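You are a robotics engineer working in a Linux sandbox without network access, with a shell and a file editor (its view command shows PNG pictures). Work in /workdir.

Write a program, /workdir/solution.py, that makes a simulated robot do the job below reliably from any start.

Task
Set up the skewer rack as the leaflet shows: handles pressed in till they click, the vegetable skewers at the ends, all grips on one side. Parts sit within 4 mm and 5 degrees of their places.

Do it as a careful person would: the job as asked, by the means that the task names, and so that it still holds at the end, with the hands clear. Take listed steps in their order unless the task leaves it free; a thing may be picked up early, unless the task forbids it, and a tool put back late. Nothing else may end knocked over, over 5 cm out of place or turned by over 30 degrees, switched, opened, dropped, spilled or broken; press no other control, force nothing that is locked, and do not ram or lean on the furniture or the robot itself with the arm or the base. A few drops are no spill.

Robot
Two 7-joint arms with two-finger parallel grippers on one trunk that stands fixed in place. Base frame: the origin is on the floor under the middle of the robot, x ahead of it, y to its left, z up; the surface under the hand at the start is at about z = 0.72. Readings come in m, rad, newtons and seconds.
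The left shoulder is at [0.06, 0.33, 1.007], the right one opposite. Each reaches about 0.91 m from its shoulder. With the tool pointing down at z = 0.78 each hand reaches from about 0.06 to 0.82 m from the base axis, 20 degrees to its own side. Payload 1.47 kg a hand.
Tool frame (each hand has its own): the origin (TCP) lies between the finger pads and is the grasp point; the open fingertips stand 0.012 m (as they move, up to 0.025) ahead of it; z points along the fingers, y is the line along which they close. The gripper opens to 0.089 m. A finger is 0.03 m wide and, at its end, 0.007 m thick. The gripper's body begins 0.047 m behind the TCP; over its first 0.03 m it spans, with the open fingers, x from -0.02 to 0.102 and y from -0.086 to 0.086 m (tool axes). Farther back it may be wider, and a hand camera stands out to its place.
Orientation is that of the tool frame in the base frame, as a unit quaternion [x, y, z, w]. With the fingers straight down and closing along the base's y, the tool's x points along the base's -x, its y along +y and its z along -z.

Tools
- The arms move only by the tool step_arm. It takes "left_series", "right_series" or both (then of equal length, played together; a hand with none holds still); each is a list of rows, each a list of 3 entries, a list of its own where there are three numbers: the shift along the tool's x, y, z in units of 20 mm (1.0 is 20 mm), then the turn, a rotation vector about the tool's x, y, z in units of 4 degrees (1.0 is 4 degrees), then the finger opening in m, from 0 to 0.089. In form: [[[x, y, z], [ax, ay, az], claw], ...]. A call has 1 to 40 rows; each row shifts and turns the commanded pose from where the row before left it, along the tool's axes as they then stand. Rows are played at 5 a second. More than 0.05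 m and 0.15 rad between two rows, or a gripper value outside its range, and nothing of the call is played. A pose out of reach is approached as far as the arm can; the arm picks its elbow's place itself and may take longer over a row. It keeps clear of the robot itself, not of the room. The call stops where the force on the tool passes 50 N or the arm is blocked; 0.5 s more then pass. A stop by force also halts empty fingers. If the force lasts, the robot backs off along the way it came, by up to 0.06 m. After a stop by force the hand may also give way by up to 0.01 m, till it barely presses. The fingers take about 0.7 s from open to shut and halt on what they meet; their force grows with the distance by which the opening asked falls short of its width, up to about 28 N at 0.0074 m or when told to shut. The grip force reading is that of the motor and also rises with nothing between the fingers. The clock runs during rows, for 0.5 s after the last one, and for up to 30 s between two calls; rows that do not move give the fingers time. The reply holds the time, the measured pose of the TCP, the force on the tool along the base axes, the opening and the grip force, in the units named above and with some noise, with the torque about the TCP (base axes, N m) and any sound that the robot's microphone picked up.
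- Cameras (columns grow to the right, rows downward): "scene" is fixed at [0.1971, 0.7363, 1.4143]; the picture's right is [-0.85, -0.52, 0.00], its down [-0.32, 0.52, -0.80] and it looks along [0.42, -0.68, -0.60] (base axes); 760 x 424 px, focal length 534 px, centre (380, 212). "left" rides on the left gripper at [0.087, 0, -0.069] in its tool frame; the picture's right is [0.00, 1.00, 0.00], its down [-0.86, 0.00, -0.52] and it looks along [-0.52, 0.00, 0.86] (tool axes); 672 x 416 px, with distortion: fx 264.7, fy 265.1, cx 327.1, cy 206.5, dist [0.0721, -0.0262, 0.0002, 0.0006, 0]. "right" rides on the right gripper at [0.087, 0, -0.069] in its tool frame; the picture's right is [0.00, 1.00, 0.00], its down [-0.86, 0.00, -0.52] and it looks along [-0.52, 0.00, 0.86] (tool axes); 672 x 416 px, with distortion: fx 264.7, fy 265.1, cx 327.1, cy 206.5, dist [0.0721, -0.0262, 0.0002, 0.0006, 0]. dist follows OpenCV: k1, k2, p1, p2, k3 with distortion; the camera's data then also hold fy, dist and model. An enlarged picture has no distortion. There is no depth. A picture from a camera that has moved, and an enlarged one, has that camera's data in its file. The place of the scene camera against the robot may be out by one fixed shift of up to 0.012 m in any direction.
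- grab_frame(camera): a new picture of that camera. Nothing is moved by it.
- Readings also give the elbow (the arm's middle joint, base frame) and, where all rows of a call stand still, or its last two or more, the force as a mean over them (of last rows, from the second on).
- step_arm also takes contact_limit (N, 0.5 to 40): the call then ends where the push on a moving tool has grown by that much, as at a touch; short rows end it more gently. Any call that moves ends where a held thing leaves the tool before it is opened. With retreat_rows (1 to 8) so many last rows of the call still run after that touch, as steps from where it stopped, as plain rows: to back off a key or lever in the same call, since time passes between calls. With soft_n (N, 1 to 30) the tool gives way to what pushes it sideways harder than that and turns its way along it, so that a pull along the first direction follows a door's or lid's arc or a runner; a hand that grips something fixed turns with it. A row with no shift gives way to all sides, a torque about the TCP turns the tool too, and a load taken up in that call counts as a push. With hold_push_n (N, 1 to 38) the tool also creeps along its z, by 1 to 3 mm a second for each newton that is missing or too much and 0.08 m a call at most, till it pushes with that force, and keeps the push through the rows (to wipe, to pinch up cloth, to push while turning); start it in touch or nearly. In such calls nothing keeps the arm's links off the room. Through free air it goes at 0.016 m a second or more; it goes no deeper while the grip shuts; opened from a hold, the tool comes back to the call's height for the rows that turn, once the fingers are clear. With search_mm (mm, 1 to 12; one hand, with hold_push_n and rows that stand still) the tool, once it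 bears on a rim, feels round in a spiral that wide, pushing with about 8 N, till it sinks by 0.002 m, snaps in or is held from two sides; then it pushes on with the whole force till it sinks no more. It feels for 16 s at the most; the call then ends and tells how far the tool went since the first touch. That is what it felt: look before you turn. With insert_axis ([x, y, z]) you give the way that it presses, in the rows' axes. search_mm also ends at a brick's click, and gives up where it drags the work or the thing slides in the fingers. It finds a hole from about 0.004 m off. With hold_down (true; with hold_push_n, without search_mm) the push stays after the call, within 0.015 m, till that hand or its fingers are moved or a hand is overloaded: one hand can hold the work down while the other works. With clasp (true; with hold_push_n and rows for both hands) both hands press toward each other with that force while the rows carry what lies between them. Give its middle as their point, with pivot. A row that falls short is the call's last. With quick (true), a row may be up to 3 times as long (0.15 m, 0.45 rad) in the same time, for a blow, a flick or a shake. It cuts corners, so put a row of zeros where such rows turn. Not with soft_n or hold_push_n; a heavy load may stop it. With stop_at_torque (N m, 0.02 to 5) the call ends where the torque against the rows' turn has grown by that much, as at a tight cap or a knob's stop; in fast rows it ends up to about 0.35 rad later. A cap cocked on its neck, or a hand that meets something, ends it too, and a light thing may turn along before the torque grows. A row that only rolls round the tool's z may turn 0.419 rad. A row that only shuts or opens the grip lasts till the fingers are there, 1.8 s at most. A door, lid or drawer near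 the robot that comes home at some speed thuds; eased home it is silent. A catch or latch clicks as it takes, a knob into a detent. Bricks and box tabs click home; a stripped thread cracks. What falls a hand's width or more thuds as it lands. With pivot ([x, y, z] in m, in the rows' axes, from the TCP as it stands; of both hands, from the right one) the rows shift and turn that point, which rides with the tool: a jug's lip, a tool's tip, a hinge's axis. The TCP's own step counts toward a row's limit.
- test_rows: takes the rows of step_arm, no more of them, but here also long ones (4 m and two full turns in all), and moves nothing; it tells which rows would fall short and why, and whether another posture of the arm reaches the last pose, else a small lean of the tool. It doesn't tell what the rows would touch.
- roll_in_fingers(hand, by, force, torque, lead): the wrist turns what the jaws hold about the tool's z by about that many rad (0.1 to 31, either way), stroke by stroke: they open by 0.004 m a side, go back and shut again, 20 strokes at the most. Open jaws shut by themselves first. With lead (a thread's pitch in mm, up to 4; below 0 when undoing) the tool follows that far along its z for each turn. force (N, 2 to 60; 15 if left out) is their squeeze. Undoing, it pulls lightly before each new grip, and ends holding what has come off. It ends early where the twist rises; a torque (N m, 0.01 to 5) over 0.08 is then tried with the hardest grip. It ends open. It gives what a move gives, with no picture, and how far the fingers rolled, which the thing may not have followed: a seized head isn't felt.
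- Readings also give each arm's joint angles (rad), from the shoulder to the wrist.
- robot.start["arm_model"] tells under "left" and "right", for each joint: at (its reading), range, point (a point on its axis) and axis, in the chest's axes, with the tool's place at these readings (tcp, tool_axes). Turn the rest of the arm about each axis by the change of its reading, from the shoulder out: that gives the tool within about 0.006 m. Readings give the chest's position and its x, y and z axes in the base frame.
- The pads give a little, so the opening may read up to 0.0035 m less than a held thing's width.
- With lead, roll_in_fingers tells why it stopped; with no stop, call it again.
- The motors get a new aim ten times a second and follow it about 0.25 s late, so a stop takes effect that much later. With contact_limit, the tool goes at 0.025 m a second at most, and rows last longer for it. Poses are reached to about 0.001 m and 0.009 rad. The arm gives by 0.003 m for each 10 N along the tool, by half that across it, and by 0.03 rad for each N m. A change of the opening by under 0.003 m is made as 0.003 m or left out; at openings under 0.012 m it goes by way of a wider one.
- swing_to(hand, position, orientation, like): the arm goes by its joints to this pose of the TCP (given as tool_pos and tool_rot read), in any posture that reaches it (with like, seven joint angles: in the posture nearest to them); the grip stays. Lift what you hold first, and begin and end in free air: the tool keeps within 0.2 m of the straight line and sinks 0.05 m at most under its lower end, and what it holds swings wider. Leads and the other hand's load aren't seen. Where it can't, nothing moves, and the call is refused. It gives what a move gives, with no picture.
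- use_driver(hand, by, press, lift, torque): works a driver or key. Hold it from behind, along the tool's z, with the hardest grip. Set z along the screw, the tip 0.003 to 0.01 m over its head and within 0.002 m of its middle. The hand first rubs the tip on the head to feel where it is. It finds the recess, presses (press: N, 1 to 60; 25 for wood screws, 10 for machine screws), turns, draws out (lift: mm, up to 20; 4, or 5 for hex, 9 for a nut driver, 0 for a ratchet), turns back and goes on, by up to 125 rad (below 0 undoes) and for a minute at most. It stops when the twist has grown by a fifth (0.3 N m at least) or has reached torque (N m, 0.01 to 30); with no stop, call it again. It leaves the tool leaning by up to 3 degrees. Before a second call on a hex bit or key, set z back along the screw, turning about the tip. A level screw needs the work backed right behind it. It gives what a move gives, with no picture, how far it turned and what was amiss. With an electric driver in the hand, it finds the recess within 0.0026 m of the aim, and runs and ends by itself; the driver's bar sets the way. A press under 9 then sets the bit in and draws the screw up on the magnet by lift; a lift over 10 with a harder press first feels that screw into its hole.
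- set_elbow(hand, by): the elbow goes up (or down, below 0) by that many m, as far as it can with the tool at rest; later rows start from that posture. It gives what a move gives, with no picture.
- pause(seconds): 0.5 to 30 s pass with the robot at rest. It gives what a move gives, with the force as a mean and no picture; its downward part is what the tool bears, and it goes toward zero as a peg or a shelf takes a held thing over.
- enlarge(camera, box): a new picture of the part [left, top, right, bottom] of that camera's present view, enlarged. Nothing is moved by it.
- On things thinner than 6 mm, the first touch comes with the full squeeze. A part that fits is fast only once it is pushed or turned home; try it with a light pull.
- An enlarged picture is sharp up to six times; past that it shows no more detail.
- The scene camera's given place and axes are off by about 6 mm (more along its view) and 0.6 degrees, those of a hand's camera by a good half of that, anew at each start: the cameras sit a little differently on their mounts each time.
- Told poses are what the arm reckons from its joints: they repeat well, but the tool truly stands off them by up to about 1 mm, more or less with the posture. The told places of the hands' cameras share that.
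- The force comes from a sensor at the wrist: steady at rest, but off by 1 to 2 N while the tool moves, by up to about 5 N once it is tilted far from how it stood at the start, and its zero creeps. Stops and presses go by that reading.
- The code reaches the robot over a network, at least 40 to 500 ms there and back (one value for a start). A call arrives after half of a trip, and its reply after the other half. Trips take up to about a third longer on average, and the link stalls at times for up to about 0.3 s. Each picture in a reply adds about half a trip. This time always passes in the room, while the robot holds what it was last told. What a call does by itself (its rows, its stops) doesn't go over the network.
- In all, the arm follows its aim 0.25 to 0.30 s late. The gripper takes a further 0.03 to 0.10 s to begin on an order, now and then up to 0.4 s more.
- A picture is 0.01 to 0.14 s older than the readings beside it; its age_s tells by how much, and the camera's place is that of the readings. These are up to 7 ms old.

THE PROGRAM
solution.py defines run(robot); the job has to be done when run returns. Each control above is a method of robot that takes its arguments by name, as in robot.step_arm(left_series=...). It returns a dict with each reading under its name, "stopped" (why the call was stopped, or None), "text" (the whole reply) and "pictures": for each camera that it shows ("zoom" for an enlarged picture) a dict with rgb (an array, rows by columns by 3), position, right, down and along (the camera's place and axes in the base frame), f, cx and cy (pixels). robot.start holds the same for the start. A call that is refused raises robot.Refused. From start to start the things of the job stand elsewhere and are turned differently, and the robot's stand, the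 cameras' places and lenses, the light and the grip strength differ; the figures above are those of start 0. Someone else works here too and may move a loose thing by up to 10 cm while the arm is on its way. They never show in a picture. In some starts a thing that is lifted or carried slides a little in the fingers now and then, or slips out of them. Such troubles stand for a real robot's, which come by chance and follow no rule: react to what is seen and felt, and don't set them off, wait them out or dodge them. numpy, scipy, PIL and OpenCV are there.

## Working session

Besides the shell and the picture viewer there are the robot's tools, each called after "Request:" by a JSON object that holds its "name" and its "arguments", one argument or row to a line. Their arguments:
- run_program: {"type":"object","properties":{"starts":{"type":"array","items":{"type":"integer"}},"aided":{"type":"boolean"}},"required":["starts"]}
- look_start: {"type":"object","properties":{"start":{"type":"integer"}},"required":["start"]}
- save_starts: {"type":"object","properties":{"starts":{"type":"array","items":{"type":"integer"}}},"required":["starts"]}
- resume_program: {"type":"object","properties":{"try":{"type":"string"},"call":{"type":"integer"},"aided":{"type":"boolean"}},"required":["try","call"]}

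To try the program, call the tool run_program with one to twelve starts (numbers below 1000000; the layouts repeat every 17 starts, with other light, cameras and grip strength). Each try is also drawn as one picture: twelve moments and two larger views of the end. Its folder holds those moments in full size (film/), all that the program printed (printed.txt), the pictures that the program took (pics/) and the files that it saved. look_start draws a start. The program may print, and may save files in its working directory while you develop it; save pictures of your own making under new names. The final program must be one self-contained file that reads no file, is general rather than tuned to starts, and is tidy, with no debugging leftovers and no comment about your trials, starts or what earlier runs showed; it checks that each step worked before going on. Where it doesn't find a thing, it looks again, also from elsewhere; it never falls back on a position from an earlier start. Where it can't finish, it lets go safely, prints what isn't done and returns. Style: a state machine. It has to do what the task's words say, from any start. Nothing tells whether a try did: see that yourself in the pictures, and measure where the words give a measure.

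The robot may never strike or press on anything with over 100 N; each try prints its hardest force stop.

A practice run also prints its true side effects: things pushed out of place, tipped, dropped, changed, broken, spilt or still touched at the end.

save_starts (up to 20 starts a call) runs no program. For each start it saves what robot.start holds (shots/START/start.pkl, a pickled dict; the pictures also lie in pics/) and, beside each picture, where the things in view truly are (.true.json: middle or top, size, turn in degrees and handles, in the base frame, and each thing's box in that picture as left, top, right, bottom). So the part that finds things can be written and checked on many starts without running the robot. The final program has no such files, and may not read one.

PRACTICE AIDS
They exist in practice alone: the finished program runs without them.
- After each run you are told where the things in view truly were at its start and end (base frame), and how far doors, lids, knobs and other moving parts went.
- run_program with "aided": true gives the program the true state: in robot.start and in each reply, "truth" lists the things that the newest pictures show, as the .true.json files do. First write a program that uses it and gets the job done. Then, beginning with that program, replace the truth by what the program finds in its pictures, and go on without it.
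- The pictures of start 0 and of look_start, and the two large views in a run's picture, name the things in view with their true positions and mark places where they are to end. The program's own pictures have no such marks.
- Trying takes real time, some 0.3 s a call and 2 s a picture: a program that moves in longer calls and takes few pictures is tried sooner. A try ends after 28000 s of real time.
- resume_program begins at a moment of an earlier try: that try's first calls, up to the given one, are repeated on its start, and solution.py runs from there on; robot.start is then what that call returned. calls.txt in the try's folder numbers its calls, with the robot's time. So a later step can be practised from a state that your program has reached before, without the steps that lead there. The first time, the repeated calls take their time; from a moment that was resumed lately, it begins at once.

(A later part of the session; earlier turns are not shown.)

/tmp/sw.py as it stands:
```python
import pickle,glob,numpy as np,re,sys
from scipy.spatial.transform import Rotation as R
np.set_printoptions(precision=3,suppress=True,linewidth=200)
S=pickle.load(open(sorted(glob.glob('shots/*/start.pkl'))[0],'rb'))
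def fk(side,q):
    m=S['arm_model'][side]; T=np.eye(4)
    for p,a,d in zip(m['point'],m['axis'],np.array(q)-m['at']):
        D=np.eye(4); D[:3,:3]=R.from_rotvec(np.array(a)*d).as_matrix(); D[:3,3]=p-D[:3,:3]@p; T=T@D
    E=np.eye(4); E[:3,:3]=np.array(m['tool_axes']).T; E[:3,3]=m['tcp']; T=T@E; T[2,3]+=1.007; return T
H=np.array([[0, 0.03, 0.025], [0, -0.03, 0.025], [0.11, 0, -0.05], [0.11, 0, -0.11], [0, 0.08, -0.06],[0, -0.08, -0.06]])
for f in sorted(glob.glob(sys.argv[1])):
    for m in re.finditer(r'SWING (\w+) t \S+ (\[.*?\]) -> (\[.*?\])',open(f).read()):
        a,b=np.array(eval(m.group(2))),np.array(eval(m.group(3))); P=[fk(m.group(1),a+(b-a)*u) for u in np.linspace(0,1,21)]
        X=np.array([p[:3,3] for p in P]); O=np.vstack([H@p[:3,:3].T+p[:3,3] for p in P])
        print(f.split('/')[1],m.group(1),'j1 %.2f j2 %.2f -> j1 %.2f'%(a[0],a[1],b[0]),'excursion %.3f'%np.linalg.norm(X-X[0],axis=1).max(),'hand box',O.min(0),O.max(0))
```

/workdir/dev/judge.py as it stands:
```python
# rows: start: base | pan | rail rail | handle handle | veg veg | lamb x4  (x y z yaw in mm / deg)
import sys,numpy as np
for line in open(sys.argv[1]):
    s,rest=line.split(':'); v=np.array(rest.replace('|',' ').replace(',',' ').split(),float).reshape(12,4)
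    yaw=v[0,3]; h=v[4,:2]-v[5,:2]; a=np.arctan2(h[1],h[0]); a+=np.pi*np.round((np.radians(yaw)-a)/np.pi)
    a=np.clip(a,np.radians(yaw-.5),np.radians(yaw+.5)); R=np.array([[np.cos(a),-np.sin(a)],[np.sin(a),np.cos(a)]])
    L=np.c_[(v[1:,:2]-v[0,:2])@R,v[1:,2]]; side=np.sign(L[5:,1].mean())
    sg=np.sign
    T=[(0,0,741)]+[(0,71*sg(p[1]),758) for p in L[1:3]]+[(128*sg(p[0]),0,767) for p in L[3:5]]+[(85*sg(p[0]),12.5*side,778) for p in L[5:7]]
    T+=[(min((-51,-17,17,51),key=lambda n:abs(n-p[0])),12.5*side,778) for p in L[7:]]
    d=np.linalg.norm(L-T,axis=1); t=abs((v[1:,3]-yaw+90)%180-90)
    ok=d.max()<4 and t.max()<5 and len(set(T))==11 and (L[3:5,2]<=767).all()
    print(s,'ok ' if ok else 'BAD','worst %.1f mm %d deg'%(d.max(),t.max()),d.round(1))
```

Request:
{"name": "run_program", "arguments": {
  "starts": [75,78,79,67,72,73]
}}

```text
start 75: the program ran to its end; ended at 902 s after 349 calls; force stops 0; side effects: none; picture: runs/037_start75/film.png
truly, at the start (base frame, m): skewer rack base middle [0.601, 0.059, 0.731], turned 174.0 degrees; drip pan middle [0.844, 0.36, 0.733], turned -161.0 degrees; notched rail middle [0.626, 0.306, 0.756], turned -80.0 degrees; notched rail middle [0.68, 0.316, 0.756], turned -80.0 degrees; vegetable skewer middle [0.7, -0.162, 0.737], turned -81.0 degrees; lamb skewer middle [0.693, -0.121, 0.737], turned -83.0 degrees; lamb skewer middle [0.705, -0.203, 0.737], turned -81.0 degrees; lamb skewer middle [0.723, -0.324, 0.737], turned -82.0 degrees; lamb skewer middle [0.711, -0.243, 0.737], turned -81.0 degrees; vegetable skewer middle [0.717, -0.284, 0.737], turned -82.0 degrees; rack handle middle [0.559, 0.356, 0.765], turned 10.0 degrees; rack handle middle [0.579, 0.238, 0.765], turned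 10.0 degrees; skewer platter middle [0.711, -0.223, 0.725], turned -82.0 degrees; rail holder middle [0.624, 0.306, 0.73], turned -80.0 degrees
truly, at the end (base frame, m): skewer rack base middle [0.601, 0.059, 0.731], turned 174.0 degrees; drip pan middle [0.602, 0.058, 0.741], turned 174.0 degrees; notched rail middle [0.594, -0.013, 0.758], turned 174.0 degrees; notched rail middle [0.608, 0.128, 0.758], turned 174.0 degrees; vegetable skewer middle [0.7, -0.162, 0.737], turned -81.0 degrees; lamb skewer middle [0.693, -0.121, 0.737], turned -83.0 degrees; lamb skewer middle [0.705, -0.203, 0.737], turned -81.0 degrees; lamb skewer middle [0.723, -0.324, 0.737], turned -82.0 degrees; lamb skewer middle [0.711, -0.243, 0.737], turned -81.0 degrees; vegetable skewer middle [0.717, -0.284, 0.737], turned -82.0 degrees; rack handle middle [0.474, 0.073, 0.767], turned -6.0 degrees; rack handle middle [0.728, 0.046, 0.767], turned 174.0 degrees; rail holder middle [0.623, 0.305, 0.73], turned -81.0 degrees; press lid middle [0.65, 0.51, 0.737], turned -90.0 degrees; skewer platter middle [0.711, -0.223, 0.725], turned -82.0 degrees; press spindle middle [0.76, 0.52, 0.772], turned -90.0 degrees

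start 78: the program ran to its end; ended at 600 s after 270 calls; force stops 0; side effects: none; picture: runs/037_start78/film.png
truly, at the start (base frame, m): skewer rack base middle [0.524, 0.035, 0.731], turned 0.0 degrees; drip pan middle [0.801, 0.237, 0.733], turned -92.0 degrees; notched rail middle [0.595, 0.273, 0.756], turned -84.0 degrees; notched rail middle [0.65, 0.278, 0.756], turned -84.0 degrees; vegetable skewer middle [0.627, -0.172, 0.737], turned -91.0 degrees; lamb skewer middle [0.628, -0.13, 0.737], turned -93.0 degrees; lamb skewer middle [0.625, -0.213, 0.737], turned -91.0 degrees; lamb skewer middle [0.621, -0.335, 0.737], turned -92.0 degrees; lamb skewer middle [0.624, -0.254, 0.737], turned -91.0 degrees; vegetable skewer middle [0.623, -0.294, 0.737], turned -92.0 degrees; rack handle middle [0.531, 0.327, 0.765], turned 6.0 degrees; rack handle middle [0.543, 0.208, 0.765], turned 6.0 degrees; skewer platter middle [0.628, -0.233, 0.725], turned -92.0 degrees; rail holder middle [0.593, 0.273, 0.73], turned -84.0 degrees
truly, at the end (base frame, m): skewer rack base middle [0.524, 0.035, 0.731], turned 0.0 degrees; drip pan middle [0.525, 0.037, 0.741], turned 179.0 degrees; notched rail middle [0.524, -0.038, 0.758], turned 180.0 degrees; notched rail middle [0.525, 0.104, 0.758], turned 180.0 degrees; vegetable skewer middle [0.627, -0.172, 0.737], turned -91.0 degrees; lamb skewer middle [0.628, -0.13, 0.737], turned -93.0 degrees; lamb skewer middle [0.625, -0.213, 0.737], turned -91.0 degrees; lamb skewer middle [0.621, -0.335, 0.737], turned -92.0 degrees; lamb skewer middle [0.624, -0.254, 0.737], turned -91.0 degrees; vegetable skewer middle [0.623, -0.294, 0.737], turned -92.0 degrees; rack handle middle [0.396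, 0.036, 0.767], turned 0.0 degrees; rack handle middle [0.652, 0.035, 0.767], turned 180.0 degrees; rail holder middle [0.592, 0.273, 0.73], turned -84.0 degrees; skewer platter middle [0.628, -0.233, 0.725], turned -92.0 degrees; press lid middle [0.6, 0.51, 0.737], turned -90.0 degrees; press spindle middle [0.71, 0.52, 0.772], turned -90.0 degrees

start 79: the program ran to its end; ended at 6515 s after 1272 calls; force stops 0; side effects: none; picture: runs/037_start79/film.png
truly, at the start (base frame, m): skewer rack base middle [0.704, 0.076, 0.731], turned 170.0 degrees; drip pan middle [0.799, 0.349, 0.733], turned -54.0 degrees; notched rail middle [0.533, 0.346, 0.756], turned -108.0 degrees; notched rail middle [0.585, 0.329, 0.756], turned -108.0 degrees; vegetable skewer middle [0.658, -0.158, 0.737], turned -102.0 degrees; lamb skewer middle [0.667, -0.118, 0.737], turned -104.0 degrees; lamb skewer middle [0.649, -0.198, 0.737], turned -102.0 degrees; lamb skewer middle [0.622, -0.318, 0.737], turned -103.0 degrees; lamb skewer middle [0.64, -0.238, 0.737], turned -102.0 degrees; vegetable skewer middle [0.631, -0.278, 0.737], turned -103.0 degrees; rack handle middle [0.496, 0.421, 0.765], turned -18.0 degrees; rack handle middle [0.459, 0.307, 0.765], turned -18.0 degrees; rail holder middle [0.531, 0.346, 0.73], turned -108.0 degrees; skewer platter middle [0.647, -0.218, 0.725], turned -103.0 degrees
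truly, at the end (base frame, m): skewer rack base middle [0.666, 0.084, 0.731], turned 171.0 degrees; drip pan middle [0.666, 0.082, 0.741], turned -9.0 degrees; notched rail middle [0.679, 0.155, 0.758], turned 171.0 degrees; notched rail middle [0.655, 0.013, 0.758], turned 171.0 degrees; vegetable skewer middle [0.658, -0.158, 0.737], turned -102.0 degrees; lamb skewer middle [0.667, -0.118, 0.737], turned -104.0 degrees; lamb skewer middle [0.649, -0.198, 0.737], turned -102.0 degrees; lamb skewer middle [0.622, -0.318, 0.737], turned -103.0 degrees; lamb skewer middle [0.64, -0.238, 0.737], turned -102.0 degrees; vegetable skewer middle [0.631, -0.278, 0.737], turned -103.0 degrees; rack handle middle [0.493, 0.258, 0.731], turned 72.0 degrees; rack handle middle [0.792, 0.063, 0.767], turned -9.0 degrees; rail holder middle [0.53, 0.346, 0.73], turned -108.0 degrees; skewer platter middle [0.647, -0.218, 0.725], turned -103.0 degrees; press lid middle [0.65, 0.56, 0.737], turned -90.0 degrees; press spindle middle [0.76, 0.57, 0.772], turned -90.0 degrees

start 67: the program ran to its end; ended at 2248 s after 564 calls; force stops 0; side effects: none; picture: runs/037_start67/film.png
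truly, at the start (base frame, m): skewer rack base middle [0.591, 0.023, 0.731], turned 168.0 degrees; drip pan middle [0.782, 0.296, 0.733], turned -77.0 degrees; notched rail middle [0.585, 0.318, 0.756], turned -105.0 degrees; notched rail middle [0.638, 0.304, 0.756], turned -105.0 degrees; vegetable skewer middle [0.659, -0.224, 0.737], turned -64.0 degrees; lamb skewer middle [0.642, -0.186, 0.737], turned -66.0 degrees; lamb skewer middle [0.677, -0.261, 0.737], turned -64.0 degrees; lamb skewer middle [0.729, -0.372, 0.737], turned -65.0 degrees; lamb skewer middle [0.694, -0.298, 0.737], turned -64.0 degrees; vegetable skewer middle [0.712, -0.335, 0.737], turned -65.0 degrees; rack handle middle [0.545, 0.391, 0.765], turned -15.0 degrees; rack handle middle [0.513, 0.276, 0.765], turned -15.0 degrees; rail holder middle [0.583, 0.319, 0.73], turned -105.0 degrees; skewer platter middle [0.688, -0.278, 0.725], turned -65.0 degrees
truly, at the end (base frame, m): skewer rack base middle [0.591, 0.023, 0.731], turned 168.0 degrees; drip pan middle [0.591, 0.024, 0.741], turned 168.0 degrees; notched rail middle [0.605, 0.09, 0.758], turned 168.0 degrees; notched rail middle [0.576, -0.047, 0.758], turned 168.0 degrees; vegetable skewer middle [0.659, -0.224, 0.737], turned -64.0 degrees; lamb skewer middle [0.642, -0.186, 0.737], turned -66.0 degrees; lamb skewer middle [0.677, -0.261, 0.737], turned -64.0 degrees; lamb skewer middle [0.729, -0.372, 0.737], turned -65.0 degrees; lamb skewer middle [0.694, -0.298, 0.737], turned -64.0 degrees; vegetable skewer middle [0.712, -0.335, 0.737], turned -65.0 degrees; rack handle middle [0.465, 0.049, 0.767], turned -12.0 degrees; rack handle middle [0.716, -0.004, 0.767], turned -12.0 degrees; rail holder middle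 [0.583, 0.318, 0.73], turned -106.0 degrees; skewer platter middle [0.688, -0.278, 0.725], turned -65.0 degrees; press lid middle [0.6, 0.51, 0.737], turned -90.0 degrees; press spindle middle [0.71, 0.52, 0.772], turned -90.0 degrees

start 72: the program ran to its end; ended at 638 s after 284 calls; force stops 0; side effects: none; picture: runs/037_start72/film.png
truly, at the start (base frame, m): skewer rack base middle [0.521, 0.028, 0.731], turned -165.0 degrees; drip pan middle [0.772, 0.437, 0.733], turned 0.0 degrees; notched rail middle [0.489, 0.335, 0.756], turned -112.0 degrees; notched rail middle [0.54, 0.314, 0.756], turned -112.0 degrees; vegetable skewer middle [0.627, -0.193, 0.737], turned -87.0 degrees; lamb skewer middle [0.625, -0.152, 0.737], turned -89.0 degrees; lamb skewer middle [0.628, -0.234, 0.737], turned -87.0 degrees; lamb skewer middle [0.634, -0.357, 0.737], turned -88.0 degrees; lamb skewer middle [0.63, -0.275, 0.737], turned -87.0 degrees; vegetable skewer middle [0.632, -0.316, 0.737], turned -88.0 degrees; rack handle middle [0.458, 0.412, 0.765], turned -22.0 degrees; rack handle middle [0.413, 0.301, 0.765], turned -22.0 degrees; rail holder middle [0.487, 0.335, 0.73], turned -112.0 degrees; skewer platter middle [0.632, -0.254, 0.725], turned -88.0 degrees; skewer rack leaflet middle [0.879, 0.134, 0.838], turned -87.0 degrees; press lid middle [0.55, 0.56, 0.737], turned -90.0 degrees
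truly, at the end (base frame, m): skewer rack base middle [0.521, 0.028, 0.731], turned -165.0 degrees; drip pan middle [0.522, 0.027, 0.741], turned 14.0 degrees; notched rail middle [0.504, 0.097, 0.758], turned -165.0 degrees; notched rail middle [0.539, -0.04, 0.758], turned -165.0 degrees; vegetable skewer middle [0.627, -0.193, 0.737], turned -87.0 degrees; lamb skewer middle [0.625, -0.152, 0.737], turned -89.0 degrees; lamb skewer middle [0.628, -0.234, 0.737], turned -87.0 degrees; lamb skewer middle [0.634, -0.357, 0.737], turned -88.0 degrees; lamb skewer middle [0.63, -0.275, 0.737], turned -87.0 degrees; vegetable skewer middle [0.632, -0.316, 0.737], turned -88.0 degrees; rack handle middle [0.398, -0.004, 0.767], turned 15.0 degrees; rack handle middle [0.645, 0.061, 0.767], turned -166.0 degrees; rail holder middle [0.487, 0.335, 0.73], turned -113.0 degrees; skewer platter middle [0.632, -0.254, 0.725], turned -88.0 degrees; press lid middle [0.55, 0.56, 0.737], turned -90.0 degrees; press spindle middle [0.66, 0.57, 0.772], turned -90.0 degrees

start 73: the program ran to its end; ended at 1257 s after 359 calls; force stops 0; side effects: none; picture: runs/037_start73/film.png
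truly, at the start (base frame, m): skewer rack base middle [0.574, 0.02, 0.731], turned 173.0 degrees; drip pan middle [0.791, 0.33, 0.733], turned -124.0 degrees; notched rail middle [0.459, 0.26, 0.756], turned -83.0 degrees; notched rail middle [0.513, 0.266, 0.756], turned -83.0 degrees; vegetable skewer middle [0.525, -0.186, 0.737], turned -86.0 degrees; lamb skewer middle [0.522, -0.145, 0.737], turned -88.0 degrees; lamb skewer middle [0.527, -0.227, 0.737], turned -86.0 degrees; lamb skewer middle [0.534, -0.35, 0.737], turned -87.0 degrees; lamb skewer middle [0.529, -0.268, 0.737], turned -86.0 degrees; vegetable skewer middle [0.532, -0.309, 0.737], turned -87.0 degrees; rack handle middle [0.394, 0.313, 0.765], turned 7.0 degrees; rack handle middle [0.408, 0.193, 0.765], turned 7.0 degrees; skewer platter middle [0.531, -0.247, 0.725], turned -87.0 degrees; rail holder middle [0.457, 0.259, 0.73], turned -83.0 degrees
truly, at the end (base frame, m): skewer rack base middle [0.574, 0.02, 0.731], turned 173.0 degrees; drip pan middle [0.574, 0.021, 0.741], turned 173.0 degrees; notched rail middle [0.583, 0.088, 0.758], turned 173.0 degrees; notched rail middle [0.565, -0.051, 0.758], turned 173.0 degrees; vegetable skewer middle [0.525, -0.186, 0.737], turned -86.0 degrees; lamb skewer middle [0.522, -0.145, 0.737], turned -88.0 degrees; lamb skewer middle [0.527, -0.227, 0.737], turned -86.0 degrees; lamb skewer middle [0.534, -0.35, 0.737], turned -87.0 degrees; lamb skewer middle [0.529, -0.268, 0.737], turned -86.0 degrees; vegetable skewer middle [0.532, -0.309, 0.737], turned -87.0 degrees; rack handle middle [0.394, 0.313, 0.765], turned 6.0 degrees; rack handle middle [0.455, 0.218, 0.743], turned -23.0 degrees; rail holder middle [0.457, 0.259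, 0.73], turned -83.0 degrees; skewer platter middle [0.531, -0.247, 0.725], turned -87.0 degrees; press lid middle [0.55, 0.51, 0.737], turned -90.0 degrees; press spindle middle [0.66, 0.52, 0.772], turned -90.0 degrees
```

```bash
cd /workdir && cp dev/final_034.py solution.py; for d in runs/037_*; do echo == $d; grep -n "REFUSED\|STOPPED\|CRASH\|^[a-z_]*: \|set up\|Not in\|relay\|hand_over t" $d/out.txt | cut -c1-150; echo swings $(grep -c SWING $d/out.txt); done; python /tmp/sw.py 'runs/037*/out.txt' | cut -c1-150
```

```text
== runs/037_start67
34:      STOPPED stopped in row 6 (left hand): the held thing left the tool; the commanded pose is now the measured one t 134.5 call 71 [[0.6343, 0.28
35:carry: the left arm stopped: stopped in row 6 (left hand): the held thing left the tool; the commanded pose is now the measured one
47:     left relay False hold [-0. -0. 56.] [ 0.  0. -1.] tilt 4
73:carry: INJECTED u 0.21
86:     left relay True hold [30.  16.9  1.2] [-0.  -0.9 -0.3] tilt 3
89:  hand_over t=462 call 192 
109:carry: INJECTED u 0.37
142:seek: the handle is nowhere to be seen
173:     left relay True hold [22.9 15.3  1.2] [ 0.4 -0.9 -0.3] tilt 47
176:  hand_over t=2138 call 516 
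191:Not in place: lamb skewer, lamb skewer, lamb skewer, lamb skewer, vegetable skewer, vegetable skewer
swings 12
== runs/037_start72
57:carry: INJECTED u 0.34
70:     left relay True hold [30. 18. 35.] [ 0. -1.  0.] tilt 29
73:  hand_over t=318 call 152 
94:carry: INJECTED u 0.26
106:     left relay True hold [-30.  18.  -5.] [ 0. -1.  0.] tilt 14
109:  hand_over t=548 call 240 
124:Not in place: lamb skewer, lamb skewer, lamb skewer, lamb skewer, vegetable skewer, vegetable skewer
swings 1
== runs/037_start73
57:carry: INJECTED u 0.25
70:     left relay True hold [30. 18. -5.] [ 0. -1.  0.] tilt 1
72:grasp: the fingers met something above the handle
84:     left relay True hold [-30.  18.  35.] [ 0. -1.  0.] tilt 0
86:grasp: the fingers met something above the handle
99:     left relay True hold [30. 18. 35.] [ 0. -1.  0.] tilt 1
101:grasp: the fingers met something above the handle
113:     left relay True hold [-30.  18.  -5.] [ 0. -1.  0.] tilt 0
115:grasp: the fingers met something above the handle
127:     left relay True hold [30.  16.9  1.2] [-0.  -0.9 -0.3] tilt 20
129:grasp: the fingers met something above the handle
142:     left relay True hold [-22.4  16.3  35. ] [-0.4 -0.9  0. ] tilt 25
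144:grasp: the fingers met something above the handle
157:     left relay True hold [30. 18. 35.] [ 0. -1.  0.] tilt 0
159:grasp: the fingers met something above the handle
172:     left relay True hold [-30.  18.  -5.] [ 0. -1.  0.] tilt 0
174:grasp: the fingers met something above the handle
177:Not in place: handle, handle, lamb skewer, lamb skewer, lamb skewer, lamb skewer, vegetable skewer, vegetable skewer
swings 5
== runs/037_start75
58:carry: INJECTED u 0.40
71:     left relay True hold [-30.   16.9  41.2] [-0.  -0.9 -0.3] tilt 17
73:grasp: the fingers met something above the handle
85:     left relay True hold [30.  16.9 41.2] [-0.  -0.9 -0.3] tilt 18
88:  hand_over t=447 call 185 
109:carry: INJECTED u 0.30
122:     left relay True hold [-30.  18.  35.] [ 0. -1.  0.] tilt 18
124:grasp: the fingers met something above the handle
136:     left relay True hold [22.4 16.3 -5. ] [ 0.4 -0.9  0. ] tilt 8
139:  hand_over t=801 call 301 
154:Not in place: lamb skewer, lamb skewer, lamb skewer, lamb skewer, vegetable skewer, vegetable skewer
swings 3
== runs/037_start78
57:carry: INJECTED u 0.40
70:     left relay True hold [-30.   16.9 -11.2] [ 0.  -0.9  0.3] tilt 49
73:  hand_over t=351 call 157 
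93:carry: INJECTED u 0.13
103:     left relay False hold [ 0.  0. 74.] [ 0. -0. -1.] tilt 0
120:Not in place: lamb skewer, lamb skewer, lamb skewer, lamb skewer, vegetable skewer, vegetable skewer
swings 2
== runs/037_start79
65:carry: INJECTED u 0.15
77:     left relay True hold [30. 18. 35.] [ 0. -1.  0.] tilt 2
80:  hand_over t=382 call 170 
101:carry: INJECTED u 0.17
111:     left relay False hold [-0. -0. 74.] [ 0.  0. -1.] tilt 1
115:      STOPPED stopped in row 9 (left hand): the held thing left the tool; the commanded pose is now the measured one t 576.9 call 260 [[0.5303, 0.
116:carry: the left arm stopped: stopped in row 9 (left hand): the held thing left the tool; the commanded pose is now the measured one
150:seek: the handle is nowhere to be seen
184:seek: the handle is nowhere to be seen
218:seek: the handle is nowhere to be seen
251:seek: the handle is nowhere to be seen
286:seek: the handle is nowhere to be seen
320:seek: the handle is nowhere to be seen
354:seek: the handle is nowhere to be seen
357:Not in place: handle, lamb skewer, lamb skewer, lamb skewer, lamb skewer, vegetable skewer, vegetable skewer
swings 37
037_start67 right j1 1.32 j2 -0.10 -> j1 0.21 excursion 0.010 hand box [ 0.444 -0.346  0.959] [ 0.605 -0.225  1.103]
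037_start67 left j1 1.92 j2 0.05 -> j1 0.12 excursion 0.013 hand box [0.445 0.221 0.945] [0.606 0.339 1.097]
037_start67 left j1 1.79 j2 0.09 -> j1 0.07 excursion 0.021 hand box [0.445 0.223 0.938] [0.606 0.344 1.095]
037_start67 left j1 2.22 j2 0.04 -> j1 0.26 excursion 0.012 hand box [0.445 0.222 0.946] [0.605 0.341 1.096]
037_start67 left j1 1.64 j2 -0.52 -> j1 0.05 excursion 0.079 hand box [0.429 0.215 0.956] [0.605 0.35  1.168]
037_start67 left j1 1.80 j2 -1.00 -> j1 0.07 excursion 0.157 hand box [0.393 0.204 0.959] [0.606 0.375 1.238]
037_start67 left j1 1.71 j2 0.14 -> j1 0.09 excursion 0.027 hand box [0.445 0.22  0.93 ] [0.605 0.345 1.095]
037_start67 left j1 1.64 j2 -0.54 -> j1 0.01 excursion 0.083 hand box [0.427 0.218 0.956] [0.605 0.353 1.172]
037_start67 left j1 1.60 j2 -0.42 -> j1 0.12 excursion 0.058 hand box [0.434 0.219 0.956] [0.604 0.345 1.15 ]
037_start67 left j1 1.67 j2 0.20 -> j1 0.43 excursion 0.031 hand box [0.444 0.226 0.926] [0.604 0.347 1.095]
037_start67 left j1 1.62 j2 -0.48 -> j1 0.10 excursion 0.070 hand box [0.433 0.217 0.962] [0.606 0.348 1.164]
037_start67 left j1 1.73 j2 0.13 -> j1 0.14 excursion 0.028 hand box [0.445 0.224 0.933] [0.606 0.345 1.098]
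037_start72 left j1 1.70 j2 -0.67 -> j1 0.04 excursion 0.107 hand box [0.419 0.213 0.958] [0.606 0.359 1.193]
037_start73 left j1 1.92 j2 0.07 -> j1 0.07 excursion 0.019 hand box [0.445 0.221 0.94 ] [0.607 0.343 1.096]
037_start73 left j1 1.71 j2 -0.73 -> j1 0.08 excursion 0.113 hand box [0.416 0.213 0.961] [0.607 0.362 1.201]
037_start73 left j1 1.50 j2 -0.22 -> j1 0.16 excursion 0.027 hand box [0.442 0.223 0.956] [0.606 0.345 1.121]
037_start73 left j1 1.66 j2 -0.59 -> j1 0.11 excursion 0.086 hand box [0.426 0.215 0.956] [0.605 0.352 1.177]
037_start73 left j1 1.66 j2 -0.62 -> j1 0.02 excursion 0.098 hand box [0.422 0.214 0.96 ] [0.605 0.359 1.186]
037_start75 right j1 -1.59 j2 0.30 -> j1 -0.34 excursion 0.046 hand box [ 0.445 -0.341  0.911] [ 0.605 -0.216  1.095]
037_start75 left j1 1.79 j2 0.11 -> j1 0.11 excursion 0.023 hand box [0.445 0.221 0.935] [0.606 0.342 1.096]
037_start75 left j1 2.22 j2 0.04 -> j1 0.11 excursion 0.013 hand box [0.448 0.224 0.949] [0.608 0.344 1.098]
037_start78 left j1 1.83 j2 0.08 -> j1 0.02 excursion 0.019 hand box [0.445 0.221 0.941] [0.606 0.343 1.096]
037_start78 right j1 1.41 j2 -0.16 -> j1 0.15 excursion 0.019 hand box [ 0.443 -0.344  0.96 ] [ 0.606 -0.222  1.113]
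037_start79 left j1 1.50 j2 -0.20 -> j1 0.13 excursion 0.027 hand box [0.442 0.219 0.959] [0.606 0.339 1.12 ]
037_start79 left j1 1.63 j2 -0.49 -> j1 0.01 excursion 0.077 hand box [0.43  0.22  0.959] [0.605 0.353 1.166]
037_start79 left j1 1.48 j2 -0.24 -> j1 0.08 excursion 0.032 hand box [0.44  0.222 0.96 ] [0.604 0.344 1.126]
037_start79 left j1 1.72 j2 -0.77 -> j1 0.08 excursion 0.117 hand box [0.413 0.211 0.956] [0.604 0.36  1.202]
037_start79 left j1 1.94 j2 0.06 -> j1 0.18 excursion 0.016 hand box [0.445 0.222 0.944] [0.606 0.344 1.096]
037_start79 left j1 1.57 j2 -0.33 -> j1 0.13 excursion 0.045 hand box [0.438 0.218 0.956] [0.605 0.345 1.138]
037_start79 left j1 1.84 j2 0.10 -> j1 0.06 excursion 0.024 hand box [0.445 0.221 0.935] [0.606 0.34  1.096]
037_start79 left j1 2.24 j2 0.04 -> j1 3.07 excursion 0.003 hand box [0.445 0.225 0.959] [0.604 0.343 1.097]
037_start79 left j1 2.14 j2 0.05 -> j1 0.01 excursion 0.014 hand box [0.445 0.223 0.945] [0.607 0.344 1.096]
037_start79 left j1 1.69 j2 -0.66 -> j1 0.06 excursion 0.101 hand box [0.421 0.212 0.956] [0.606 0.355 1.19 ]
037_start79 left j1 1.75 j2 -0.84 -> j1 0.09 excursion 0.127 hand box [0.407 0.212 0.956] [0.604 0.363 1.211]
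037_start79 left j1 2.24 j2 0.04 -> j1 0.09 excursion 0.013 hand box [0.445 0.221 0.946] [0.606 0.341 1.096]
037_start79 left j1 2.26 j2 0.04 -> j1 0.13 excursion 0.013 hand box [0.445 0.225 0.945] [0.605 0.344 1.097]
037_start79 left j1 1.64 j2 -0.55 -> j1 0.08 excursion 0.082 hand box [0.428 0.215 0.956] [0.605 0.352 1.172]
037_start79 left j1 1.24 j2 -0.08 -> j1 0.21 excursion 0.007 hand box [0.445 0.222 0.959] [0.604 0.345 1.101]
037_start79 left j1 2.10 j2 0.05 -> j1 0.15 excursion 0.015 hand box [0.445 0.221 0.943] [0.605 0.342 1.094]
037_start79 left j1 1.64 j2 -0.50 -> j1 0.08 excursion 0.074 hand box [0.43  0.218 0.956] [0.604 0.348 1.164]
037_start79 left j1 1.68 j2 -0.66 -> j1 0.07 excursion 0.102 hand box [0.42  0.213 0.959] [0.605 0.356 1.189]
037_start79 left j1 1.73 j2 -0.80 -> j1 0.07 excursion 0.124 hand box [0.411 0.21  0.956] [0.606 0.364 1.209]
037_start79 left j1 1.75 j2 -0.86 -> j1 0.08 excursion 0.132 hand box [0.406 0.212 0.956] [0.605 0.367 1.215]
037_start79 left j1 2.10 j2 0.05 -> j1 0.13 excursion 0.014 hand box [0.445 0.225 0.944] [0.605 0.344 1.097]
037_start79 left j1 1.44 j2 -0.17 -> j1 0.10 excursion 0.020 hand box [0.443 0.22  0.956] [0.604 0.341 1.113]
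037_start79 left j1 1.61 j2 -0.48 -> j1 0.07 excursion 0.072 hand box [0.43  0.217 0.959] [0.604 0.352 1.162]
037_start79 left j1 1.32 j2 -0.11 -> j1 0.19 excursion 0.011 hand box [0.444 0.222 0.96 ] [0.605 0.346 1.105]
037_start79 left j1 2.15 j2 0.04 -> j1 3.07 excursion 0.004 hand box [0.445 0.223 0.957] [0.604 0.341 1.098]
037_start79 left j1 2.13 j2 0.05 -> j1 0.09 excursion 0.015 hand box [0.445 0.221 0.944] [0.605 0.341 1.096]
037_start79 left j1 1.66 j2 -0.60 -> j1 0.10 excursion 0.088 hand box [0.425 0.214 0.956] [0.606 0.355 1.179]
037_start79 left j1 1.69 j2 -0.68 -> j1 0.07 excursion 0.105 hand box [0.419 0.217 0.96 ] [0.605 0.36  1.193]
037_start79 left j1 1.59 j2 -0.40 -> j1 0.07 excursion 0.059 hand box [0.435 0.218 0.96 ] [0.605 0.347 1.151]
037_start79 left j1 1.38 j2 -0.11 -> j1 0.17 excursion 0.014 hand box [0.444 0.222 0.956] [0.606 0.345 1.105]
037_start79 left j1 2.17 j2 0.05 -> j1 0.11 excursion 0.016 hand box [0.445 0.223 0.943] [0.605 0.343 1.095]
037_start79 left j1 2.06 j2 0.04 -> j1 0.25 excursion 0.011 hand box [0.448 0.223 0.949] [0.608 0.345 1.096]
037_start79 left j1 1.84 j2 0.08 -> j1 0.04 excursion 0.021 hand box [0.445 0.225 0.94 ] [0.606 0.344 1.096]
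037_start79 left j1 1.60 j2 -0.46 -> j1 0.08 excursion 0.067 hand box [0.432 0.216 0.961] [0.604 0.347 1.159]
037_start79 left j1 1.31 j2 -0.09 -> j1 0.16 excursion 0.010 hand box [0.444 0.221 0.959] [0.605 0.34  1.103]
037_start79 left j1 2.05 j2 0.06 -> j1 0.09 excursion 0.017 hand box [0.445 0.221 0.943] [0.605 0.342 1.096]
037_start79 left j1 1.77 j2 0.10 -> j1 0.09 excursion 0.022 hand box [0.445 0.225 0.937] [0.605 0.345 1.096]
```

```bash
cd /workdir && cmp solution.py dev/final_034.py && echo "solution = final_034"; sed -n 55,90p runs/037_start73/out.txt | cut -c1-190; echo; sed -n 114,150p runs/037_start79/out.txt | cut -c1-190
```

```text
solution = final_034
     width 0.0152
      heard thud t 229.9
carry: INJECTED u 0.25
recover t=232 call 121 
survey t=232 call 121 
    #40 search base [0.65, 0.61, 0.66, 0.42] ['no truth']
    #41 track base [0.64] no truth
    #42 track base [0.63] no truth
      SWING left t 256.8 [1.92, 0.07, -1.95, 2.02, 0.08, 1.14, -1.53] -> [0.07, -0.02, -0.08, 2.02, 0.0, 1.15, -1.47] None
    #43 track base [0.67] no truth
    surveyed no truth slips [0.6, 0.8, 0.6] sup 0.76
seek t=262 call 133 handle
    #44 likeliest 0.27 no truth cpu 36
    #47 likeliest 0.55 no truth cpu 65
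  reach t=320 call 145 
     left relay True hold [30. 18. -5.] [ 0. -1.  0.] tilt 1
  grasp t=358 call 147 
grasp: the fingers met something above the handle
recover t=362 call 149 
survey t=367 call 152 
    #50 search base [0.65, 0.66, 0.65, 0.62] ['no truth']
    #51 track base [0.63] no truth
    #52 track base [0.63] no truth
    #53 track base [0.66] no truth
    surveyed no truth slips [0.9, 0.6, 0.6] sup 0.74
seek t=388 call 161 handle
    #54 likeliest 0.54 no truth cpu 86
    #57 likeliest 0.53 no truth cpu 113
  reach t=443 call 173 
     left relay True hold [-30.  18.  35.] [ 0. -1.  0.] tilt 0
  grasp t=479 call 175 
grasp: the fingers met something above the handle
recover t=483 call 177 
survey t=488 call 180 
    #60 search base [0.65, 0.65, 0.67, 0.59] ['no truth']
    #61 track base [0.61, 0.61, 0.61, 0.62] no truth

      heard thud t 576.9
      STOPPED stopped in row 9 (left hand): the held thing left the tool; the commanded pose is now the measured one t 576.9 call 260 [[0.5303, 0.246, 0.9541]]
carry: the left arm stopped: stopped in row 9 (left hand): the held thing left the tool; the commanded pose is now the measured one
recover t=577 call 260 
survey t=577 call 260 
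    #75 search base [0.65, 0.39, 0.64, 0.64] ['no truth']
    #76 track base [0.66] no truth
    #77 track base [0.64] no truth
    #78 track base [0.67] no truth
    surveyed no truth slips [0.5, 0.8, 0.5] sup 0.77
seek t=598 call 269 handle
    #79 likeliest 0.28 no truth cpu 100
      SWING left t 652.7 [1.48, -0.24, -1.39, 2.02, -0.25, 1.17, -1.27] -> [0.08, -0.03, -0.09, 2.02, -0.0, 1.15, -1.46] None
    #82 likeliest 0.26 no truth cpu 126
    #85 likeliest 0.29 no truth cpu 144
    #88 likeliest 0.27 no truth cpu 170
      SWING left t 780.9 [1.72, -0.77, -1.36, 1.97, -0.76, 1.42, -0.89] -> [0.08, -0.02, -0.08, 2.02, -0.01, 1.15, -1.46] None
    #91 likeliest 0.33 no truth cpu 188
    #94 likeliest 0.33 no truth cpu 212
    #97 likeliest 0.32 no truth cpu 229
    #100 likeliest 0.33 no truth cpu 255
    #103 likeliest 0.32 no truth cpu 272
    #106 likeliest 0.28 no truth cpu 297
    #109 likeliest 0.33 no truth cpu 316
      SWING left t 1045.2 [1.94, 0.06, -1.97, 2.01, 0.05, 1.16, -1.51] -> [0.18, -0.03, -0.18, 2.02, -0.01, 1.15, -1.46] None
    #112 likeliest 0.29 no truth cpu 343
    #115 likeliest 0.29 no truth cpu 362
    #118 likeliest 0.28 no truth cpu 389
      SWING left t 1177.0 [1.57, -0.33, -1.44, 2.0, -0.35, 1.21, -1.19] -> [0.13, -0.02, -0.13, 2.02, -0.0, 1.15, -1.47] None
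    #121 likeliest 0.34 no truth cpu 408
    #124 likeliest 0.30 no truth cpu 434
    #127 likeliest 0.30 no truth cpu 451
      SWING left t 1301.5 [1.84, 0.1, -1.88, 2.02, 0.11, 1.15, -1.55] -> [0.06, -0.02, -0.06, 2.02, 0.0, 1.15, -1.46] None
    #130 likeliest 0.27 no truth cpu 474
    #133 likeliest 0.29 no truth cpu 490
    #136 likeliest 0.31 no truth cpu 517
seek: the handle is nowhere to be seen
```

```bash
cd /workdir; cmp solution.py dev/final_034.py && echo same; wc -l solution.py; python dev/lint.py; head -5 dev/end034.txt
```

```text
same
1896 solution.py
undefined set()
unused {None}
attrs never read set()
attrs never set set()
long lines [] 1896
212: 585 60 731 27|584 61 741 -153|618 -3 758 -152,552 123 758 -153|471 1 767 27,698 119 767 27|668 87 778 27,516 10 778 28|636 72 778 27,607 57 778 28,547 26 778 27,577 41 778 27
213: 633 -6 731 91|634 -5 741 91|704 -5 758 -89,562 -7 758 -89|631 122 767 91,634 -134 767 91|618 78 778 -89,620 -92 778 -89|618 44 778 -89,619 10 778 -89,619 -58 778 -89,620 -23 778 -89
214: 524 35 731 0|525 37 741 180|524 -36 758 180,525 106 758 180|396 36 767 0,652 35 767 0|609 22 778 0,439 22 778 0|576 22 778 0,542 21 778 0,474 22 778 0,508 22 778 0
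215: 667 82 731 170|668 81 741 -10|680 152 758 170,655 10 758 170|541 104 767 -10,793 60 767 170|750 55 778 -9,583 84 778 -10|717 61 778 -10,683 67 778 -10,616 79 778 -10,649 72 778 -9
216: 588 51 731 -174|588 52 741 -174|595 -19 758 -174,580 122 758 -174|460 38 767 6,715 65 767 6|673 47 778 6,505 29 778 6|639 43 778 6,606 40 778 6,538 34 778 6,572 36 778 6
```

Request:
{"name": "run_program", "arguments": {
  "starts": [224,225],
  "aided": false
}}

```text
start 224: the program ran to its end; ended at 893 s after 407 calls; force stops 0; side effects: none; picture: runs/038_start224/film.png
truly, at the start (base frame, m): skewer rack base middle [0.588, 0.036, 0.731], turned 157.0 degrees; drip pan middle [0.697, 0.304, 0.733], turned -92.0 degrees; notched rail middle [0.527, 0.315, 0.756], turned -101.0 degrees; notched rail middle [0.581, 0.304, 0.756], turned -101.0 degrees; vegetable skewer middle [0.685, -0.248, 0.737], turned -91.0 degrees; lamb skewer middle [0.686, -0.207, 0.737], turned -93.0 degrees; lamb skewer middle [0.683, -0.289, 0.737], turned -91.0 degrees; lamb skewer middle [0.679, -0.412, 0.737], turned -92.0 degrees; lamb skewer middle [0.682, -0.33, 0.737], turned -91.0 degrees; vegetable skewer middle [0.681, -0.371, 0.737], turned -92.0 degrees; rack handle middle [0.482, 0.385, 0.765], turned -11.0 degrees; rack handle middle [0.459, 0.267, 0.765], turned -11.0 degrees; skewer platter middle [0.686, -0.309, 0.725], turned -92.0 degrees; rail holder middle [0.525, 0.315, 0.73], turned -101.0 degrees
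truly, at the end (base frame, m): skewer rack base middle [0.588, 0.036, 0.731], turned 157.0 degrees; drip pan middle [0.589, 0.036, 0.741], turned 157.0 degrees; notched rail middle [0.616, 0.101, 0.758], turned 157.0 degrees; notched rail middle [0.561, -0.03, 0.758], turned 157.0 degrees; vegetable skewer middle [0.661, -0.009, 0.778], turned -23.0 degrees; lamb skewer middle [0.631, 0.003, 0.778], turned -23.0 degrees; lamb skewer middle [0.599, 0.016, 0.778], turned -23.0 degrees; lamb skewer middle [0.536, 0.043, 0.778], turned -23.0 degrees; lamb skewer middle [0.568, 0.03, 0.778], turned -23.0 degrees; vegetable skewer middle [0.505, 0.056, 0.778], turned -23.0 degrees; rack handle middle [0.471, 0.086, 0.767], turned -23.0 degrees; rack handle middle [0.706, -0.015, 0.767], turned -23.0 degrees; rail holder middle [0.525, 0.315, 0.73], turned -101.0 degrees; press lid middle [0.55, 0.51, 0.737], turned -90.0 degrees; press spindle middle [0.66, 0.52, 0.772], turned -90.0 degrees; skewer platter middle [0.686, -0.309, 0.725], turned -92.0 degrees
carry: the right arm stopped: stopped in row 7 (right hand): the held thing left the tool; the commanded pose is now the measured one
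The skewer rack is set up.

start 225: the program ran to its end; ended at 1182 s after 456 calls; force stops 0; side effects: none; picture: runs/038_start225/film.png
truly, at the start (base frame, m): skewer rack base middle [0.521, 0.028, 0.731], turned -165.0 degrees; drip pan middle [0.772, 0.437, 0.733], turned 0.0 degrees; notched rail middle [0.489, 0.335, 0.756], turned -112.0 degrees; notched rail middle [0.54, 0.314, 0.756], turned -112.0 degrees; vegetable skewer middle [0.627, -0.193, 0.737], turned -87.0 degrees; lamb skewer middle [0.625, -0.152, 0.737], turned -89.0 degrees; lamb skewer middle [0.628, -0.234, 0.737], turned -87.0 degrees; lamb skewer middle [0.634, -0.357, 0.737], turned -88.0 degrees; lamb skewer middle [0.63, -0.275, 0.737], turned -87.0 degrees; vegetable skewer middle [0.632, -0.316, 0.737], turned -88.0 degrees; rack handle middle [0.458, 0.412, 0.765], turned -22.0 degrees; rack handle middle [0.413, 0.301, 0.765], turned -22.0 degrees; rail holder middle [0.487, 0.335, 0.73], turned -112.0 degrees; skewer platter middle [0.632, -0.254, 0.725], turned -88.0 degrees
truly, at the end (base frame, m): skewer rack base middle [0.521, 0.028, 0.731], turned -165.0 degrees; drip pan middle [0.522, 0.027, 0.741], turned 15.0 degrees; notched rail middle [0.503, 0.099, 0.758], turned -165.0 degrees; notched rail middle [0.539, -0.04, 0.758], turned -165.0 degrees; vegetable skewer middle [0.606, 0.039, 0.778], turned 15.0 degrees; lamb skewer middle [0.573, 0.031, 0.778], turned 15.0 degrees; lamb skewer middle [0.54, 0.023, 0.778], turned 14.0 degrees; lamb skewer middle [0.475, 0.005, 0.778], turned 14.0 degrees; lamb skewer middle [0.508, 0.014, 0.778], turned 14.0 degrees; vegetable skewer middle [0.442, -0.006, 0.778], turned 14.0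 degrees; rack handle middle [0.398, -0.004, 0.767], turned -165.0 degrees; rack handle middle [0.645, 0.061, 0.767], turned 15.0 degrees; rail holder middle [0.487, 0.335, 0.73], turned -113.0 degrees; skewer platter middle [0.632, -0.254, 0.725], turned -88.0 degrees; press lid middle [0.55, 0.56, 0.737], turned -90.0 degrees; press spindle middle [0.66, 0.57, 0.772], turned -90.0 degrees
carry: the right arm stopped: stopped in row 9 (right hand): the held thing left the tool; the commanded pose is now the measured one
align: the vegetable skewer does not show in the fingers
align: the vegetable skewer does not show in the fingers
The skewer rack is set up.
```

```bash
cd /workdir; cat > dev/end038.txt <<'E'
224: 588 36 731 157|589 36 741 157|616 101 758 157,561 -30 758 157|471 86 767 -23,706 -15 767 -23|661 -9 778 -23,505 56 778 -23|631 3 778 -23,599 16 778 -23,536 43 778 -23,568 30 778 -23
225: 521 28 731 -165|522 27 741 15|503 99 758 -165,539 -40 758 -165|398 -4 767 -165,645 61 767 15|606 39 778 15,442 -6 778 14|573 31 778 15,540 23 778 14,475 5 778 14,508 14 778 14
E
python dev/judge.py dev/end038.txt; for s in 224 225; do grep -n -i "left the tool" runs/038_start$s/calls.txt | cut -c1-260; done
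```

```text
224 ok  worst 2.1 mm 0 deg [1.  0.2 1.3 0.8 0.6 0.2 2.1 1.8 1.8 1.7 1.3]
225 ok  worst 2.8 mm 1 deg [1.4 2.3 0.7 1.  0.5 1.5 0.3 2.2 2.8 2.1 2.4]
```

View /workdir/runs/038_start225/film.png

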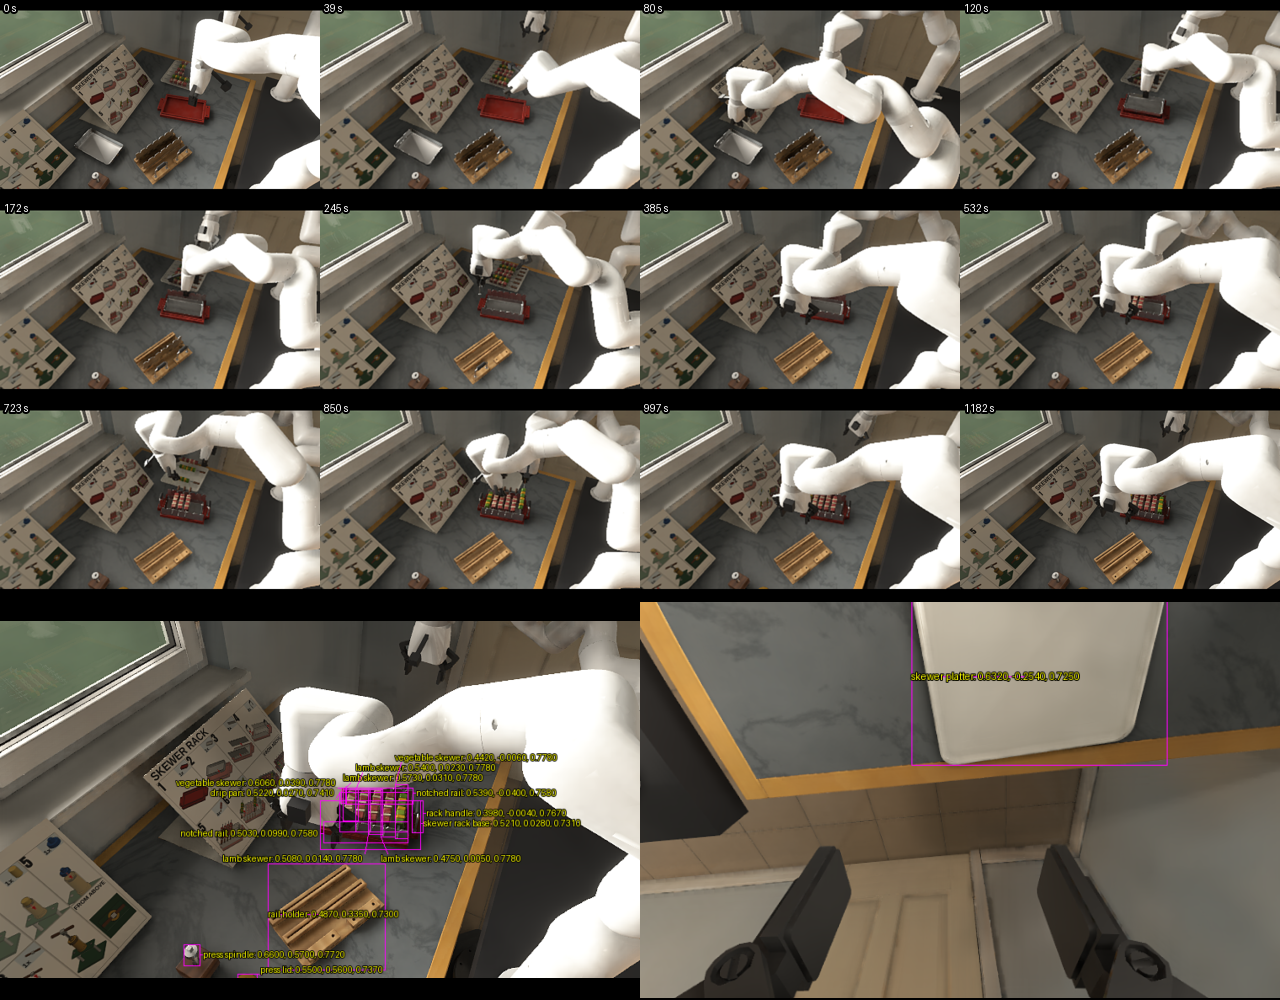

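```bash
cd /workdir; cmp solution.py dev/final_034.py && echo same; for s in 224 225; do echo == $s; cat runs/038_start$s/printed.txt; ls runs/038_start$s | head; wc -l runs/038_start$s/calls.txt; done; sed -n 1,3p runs/038_start225/calls.txt | cut -c1-240; grep -n -i -E "stop|thud|left the" runs/038_start225/calls.txt | cut -c1-200 | tail -20; grep -n "does not show in the fingers" -B22 -A6 solution.py | sed -n 1,70p
```

```text
same
== 224
carry: the right arm stopped: stopped in row 7 (right hand): the held thing left the tool; the commanded pose is now the measured one
The skewer rack is set up.
calls.txt
film
film.png
pics
printed.txt
solution.py
407 runs/038_start224/calls.txt
== 225
carry: the right arm stopped: stopped in row 9 (right hand): the held thing left the tool; the commanded pose is now the measured one
align: the vegetable skewer does not show in the fingers
align: the vegetable skewer does not show in the fingers
The skewer rack is set up.
calls.txt
film
film.png
pics
printed.txt
solution.py
456 runs/038_start225/calls.txt
1 5.0 s step_arm
2 5.5 s enlarge
3 8.0 s step_arm
1730-        margin = np.vstack([corners + offset for offset in 0.025 * np.vstack([np.eye(3), -np.eye(3)])])
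1731-        side, top = views = [bench.look(self.worker.other, margin), bench.look(self.worker, margin)]
1732-        side.slip.spread, top.slip.spread = 3 * POSTURE_DOUBT, 1.5 * POSTURE_DOUBT
1733-        rack, base = Body(bench.model("base", self.part), bench.base, SURVEYED), Body(MODELS["base"], bench.base)
1734-        home_in([side], rack, [part])
1735-        moved = gap(base.model, rack.pose, base.pose) > 0.008 or support([side], rack, [part]) < FAINT
1736-        if moved and not self.surveyed:
1737-            raise Setback("the base is not where it was")
1738-        side.shift(rack.pose, base.pose)
1739-        fit(views, [base], [part, *others], (0.002, 0.001), [side.slip, top.slip])
1740-        home_in(views, part, [base, *others])
1741-        fit(views, [base, part], others, (0.0015, 0.001, 0.001), [side.slip, top.slip])
1742-        return support(views, part, [base, *others])
1743-
1744-    def align(self):
1745-        """Measures how the part lies in the fingers and brings it right over its seat."""
1746-        worker, handling, model = self.worker, self.handling, self.part.model
1747-        for _ in range(4):
1748-            worker.grip(0)
1749-            self.keep_hold()
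1750-            part = Body(model, worker.pose @ self.held, handling.slide, apply(inverse(self.held), handling.pinch * Z))
1751-            if self.measure(part) < TRACE:
1752:                raise Setback(f"the {handling.name} does not show in the fingers")
1753-            self.take(inverse(worker.pose) @ part.pose)
1754-            goal = self.aim(handling.mouth + HOVER)
1755-            if gap(model, part.pose, goal @ self.held) < 0.005:
1756-                return self.insert
1757-            worker.go(goal)
1758-        raise Setback(f"the {handling.name} does not come to rest over its seat")
```

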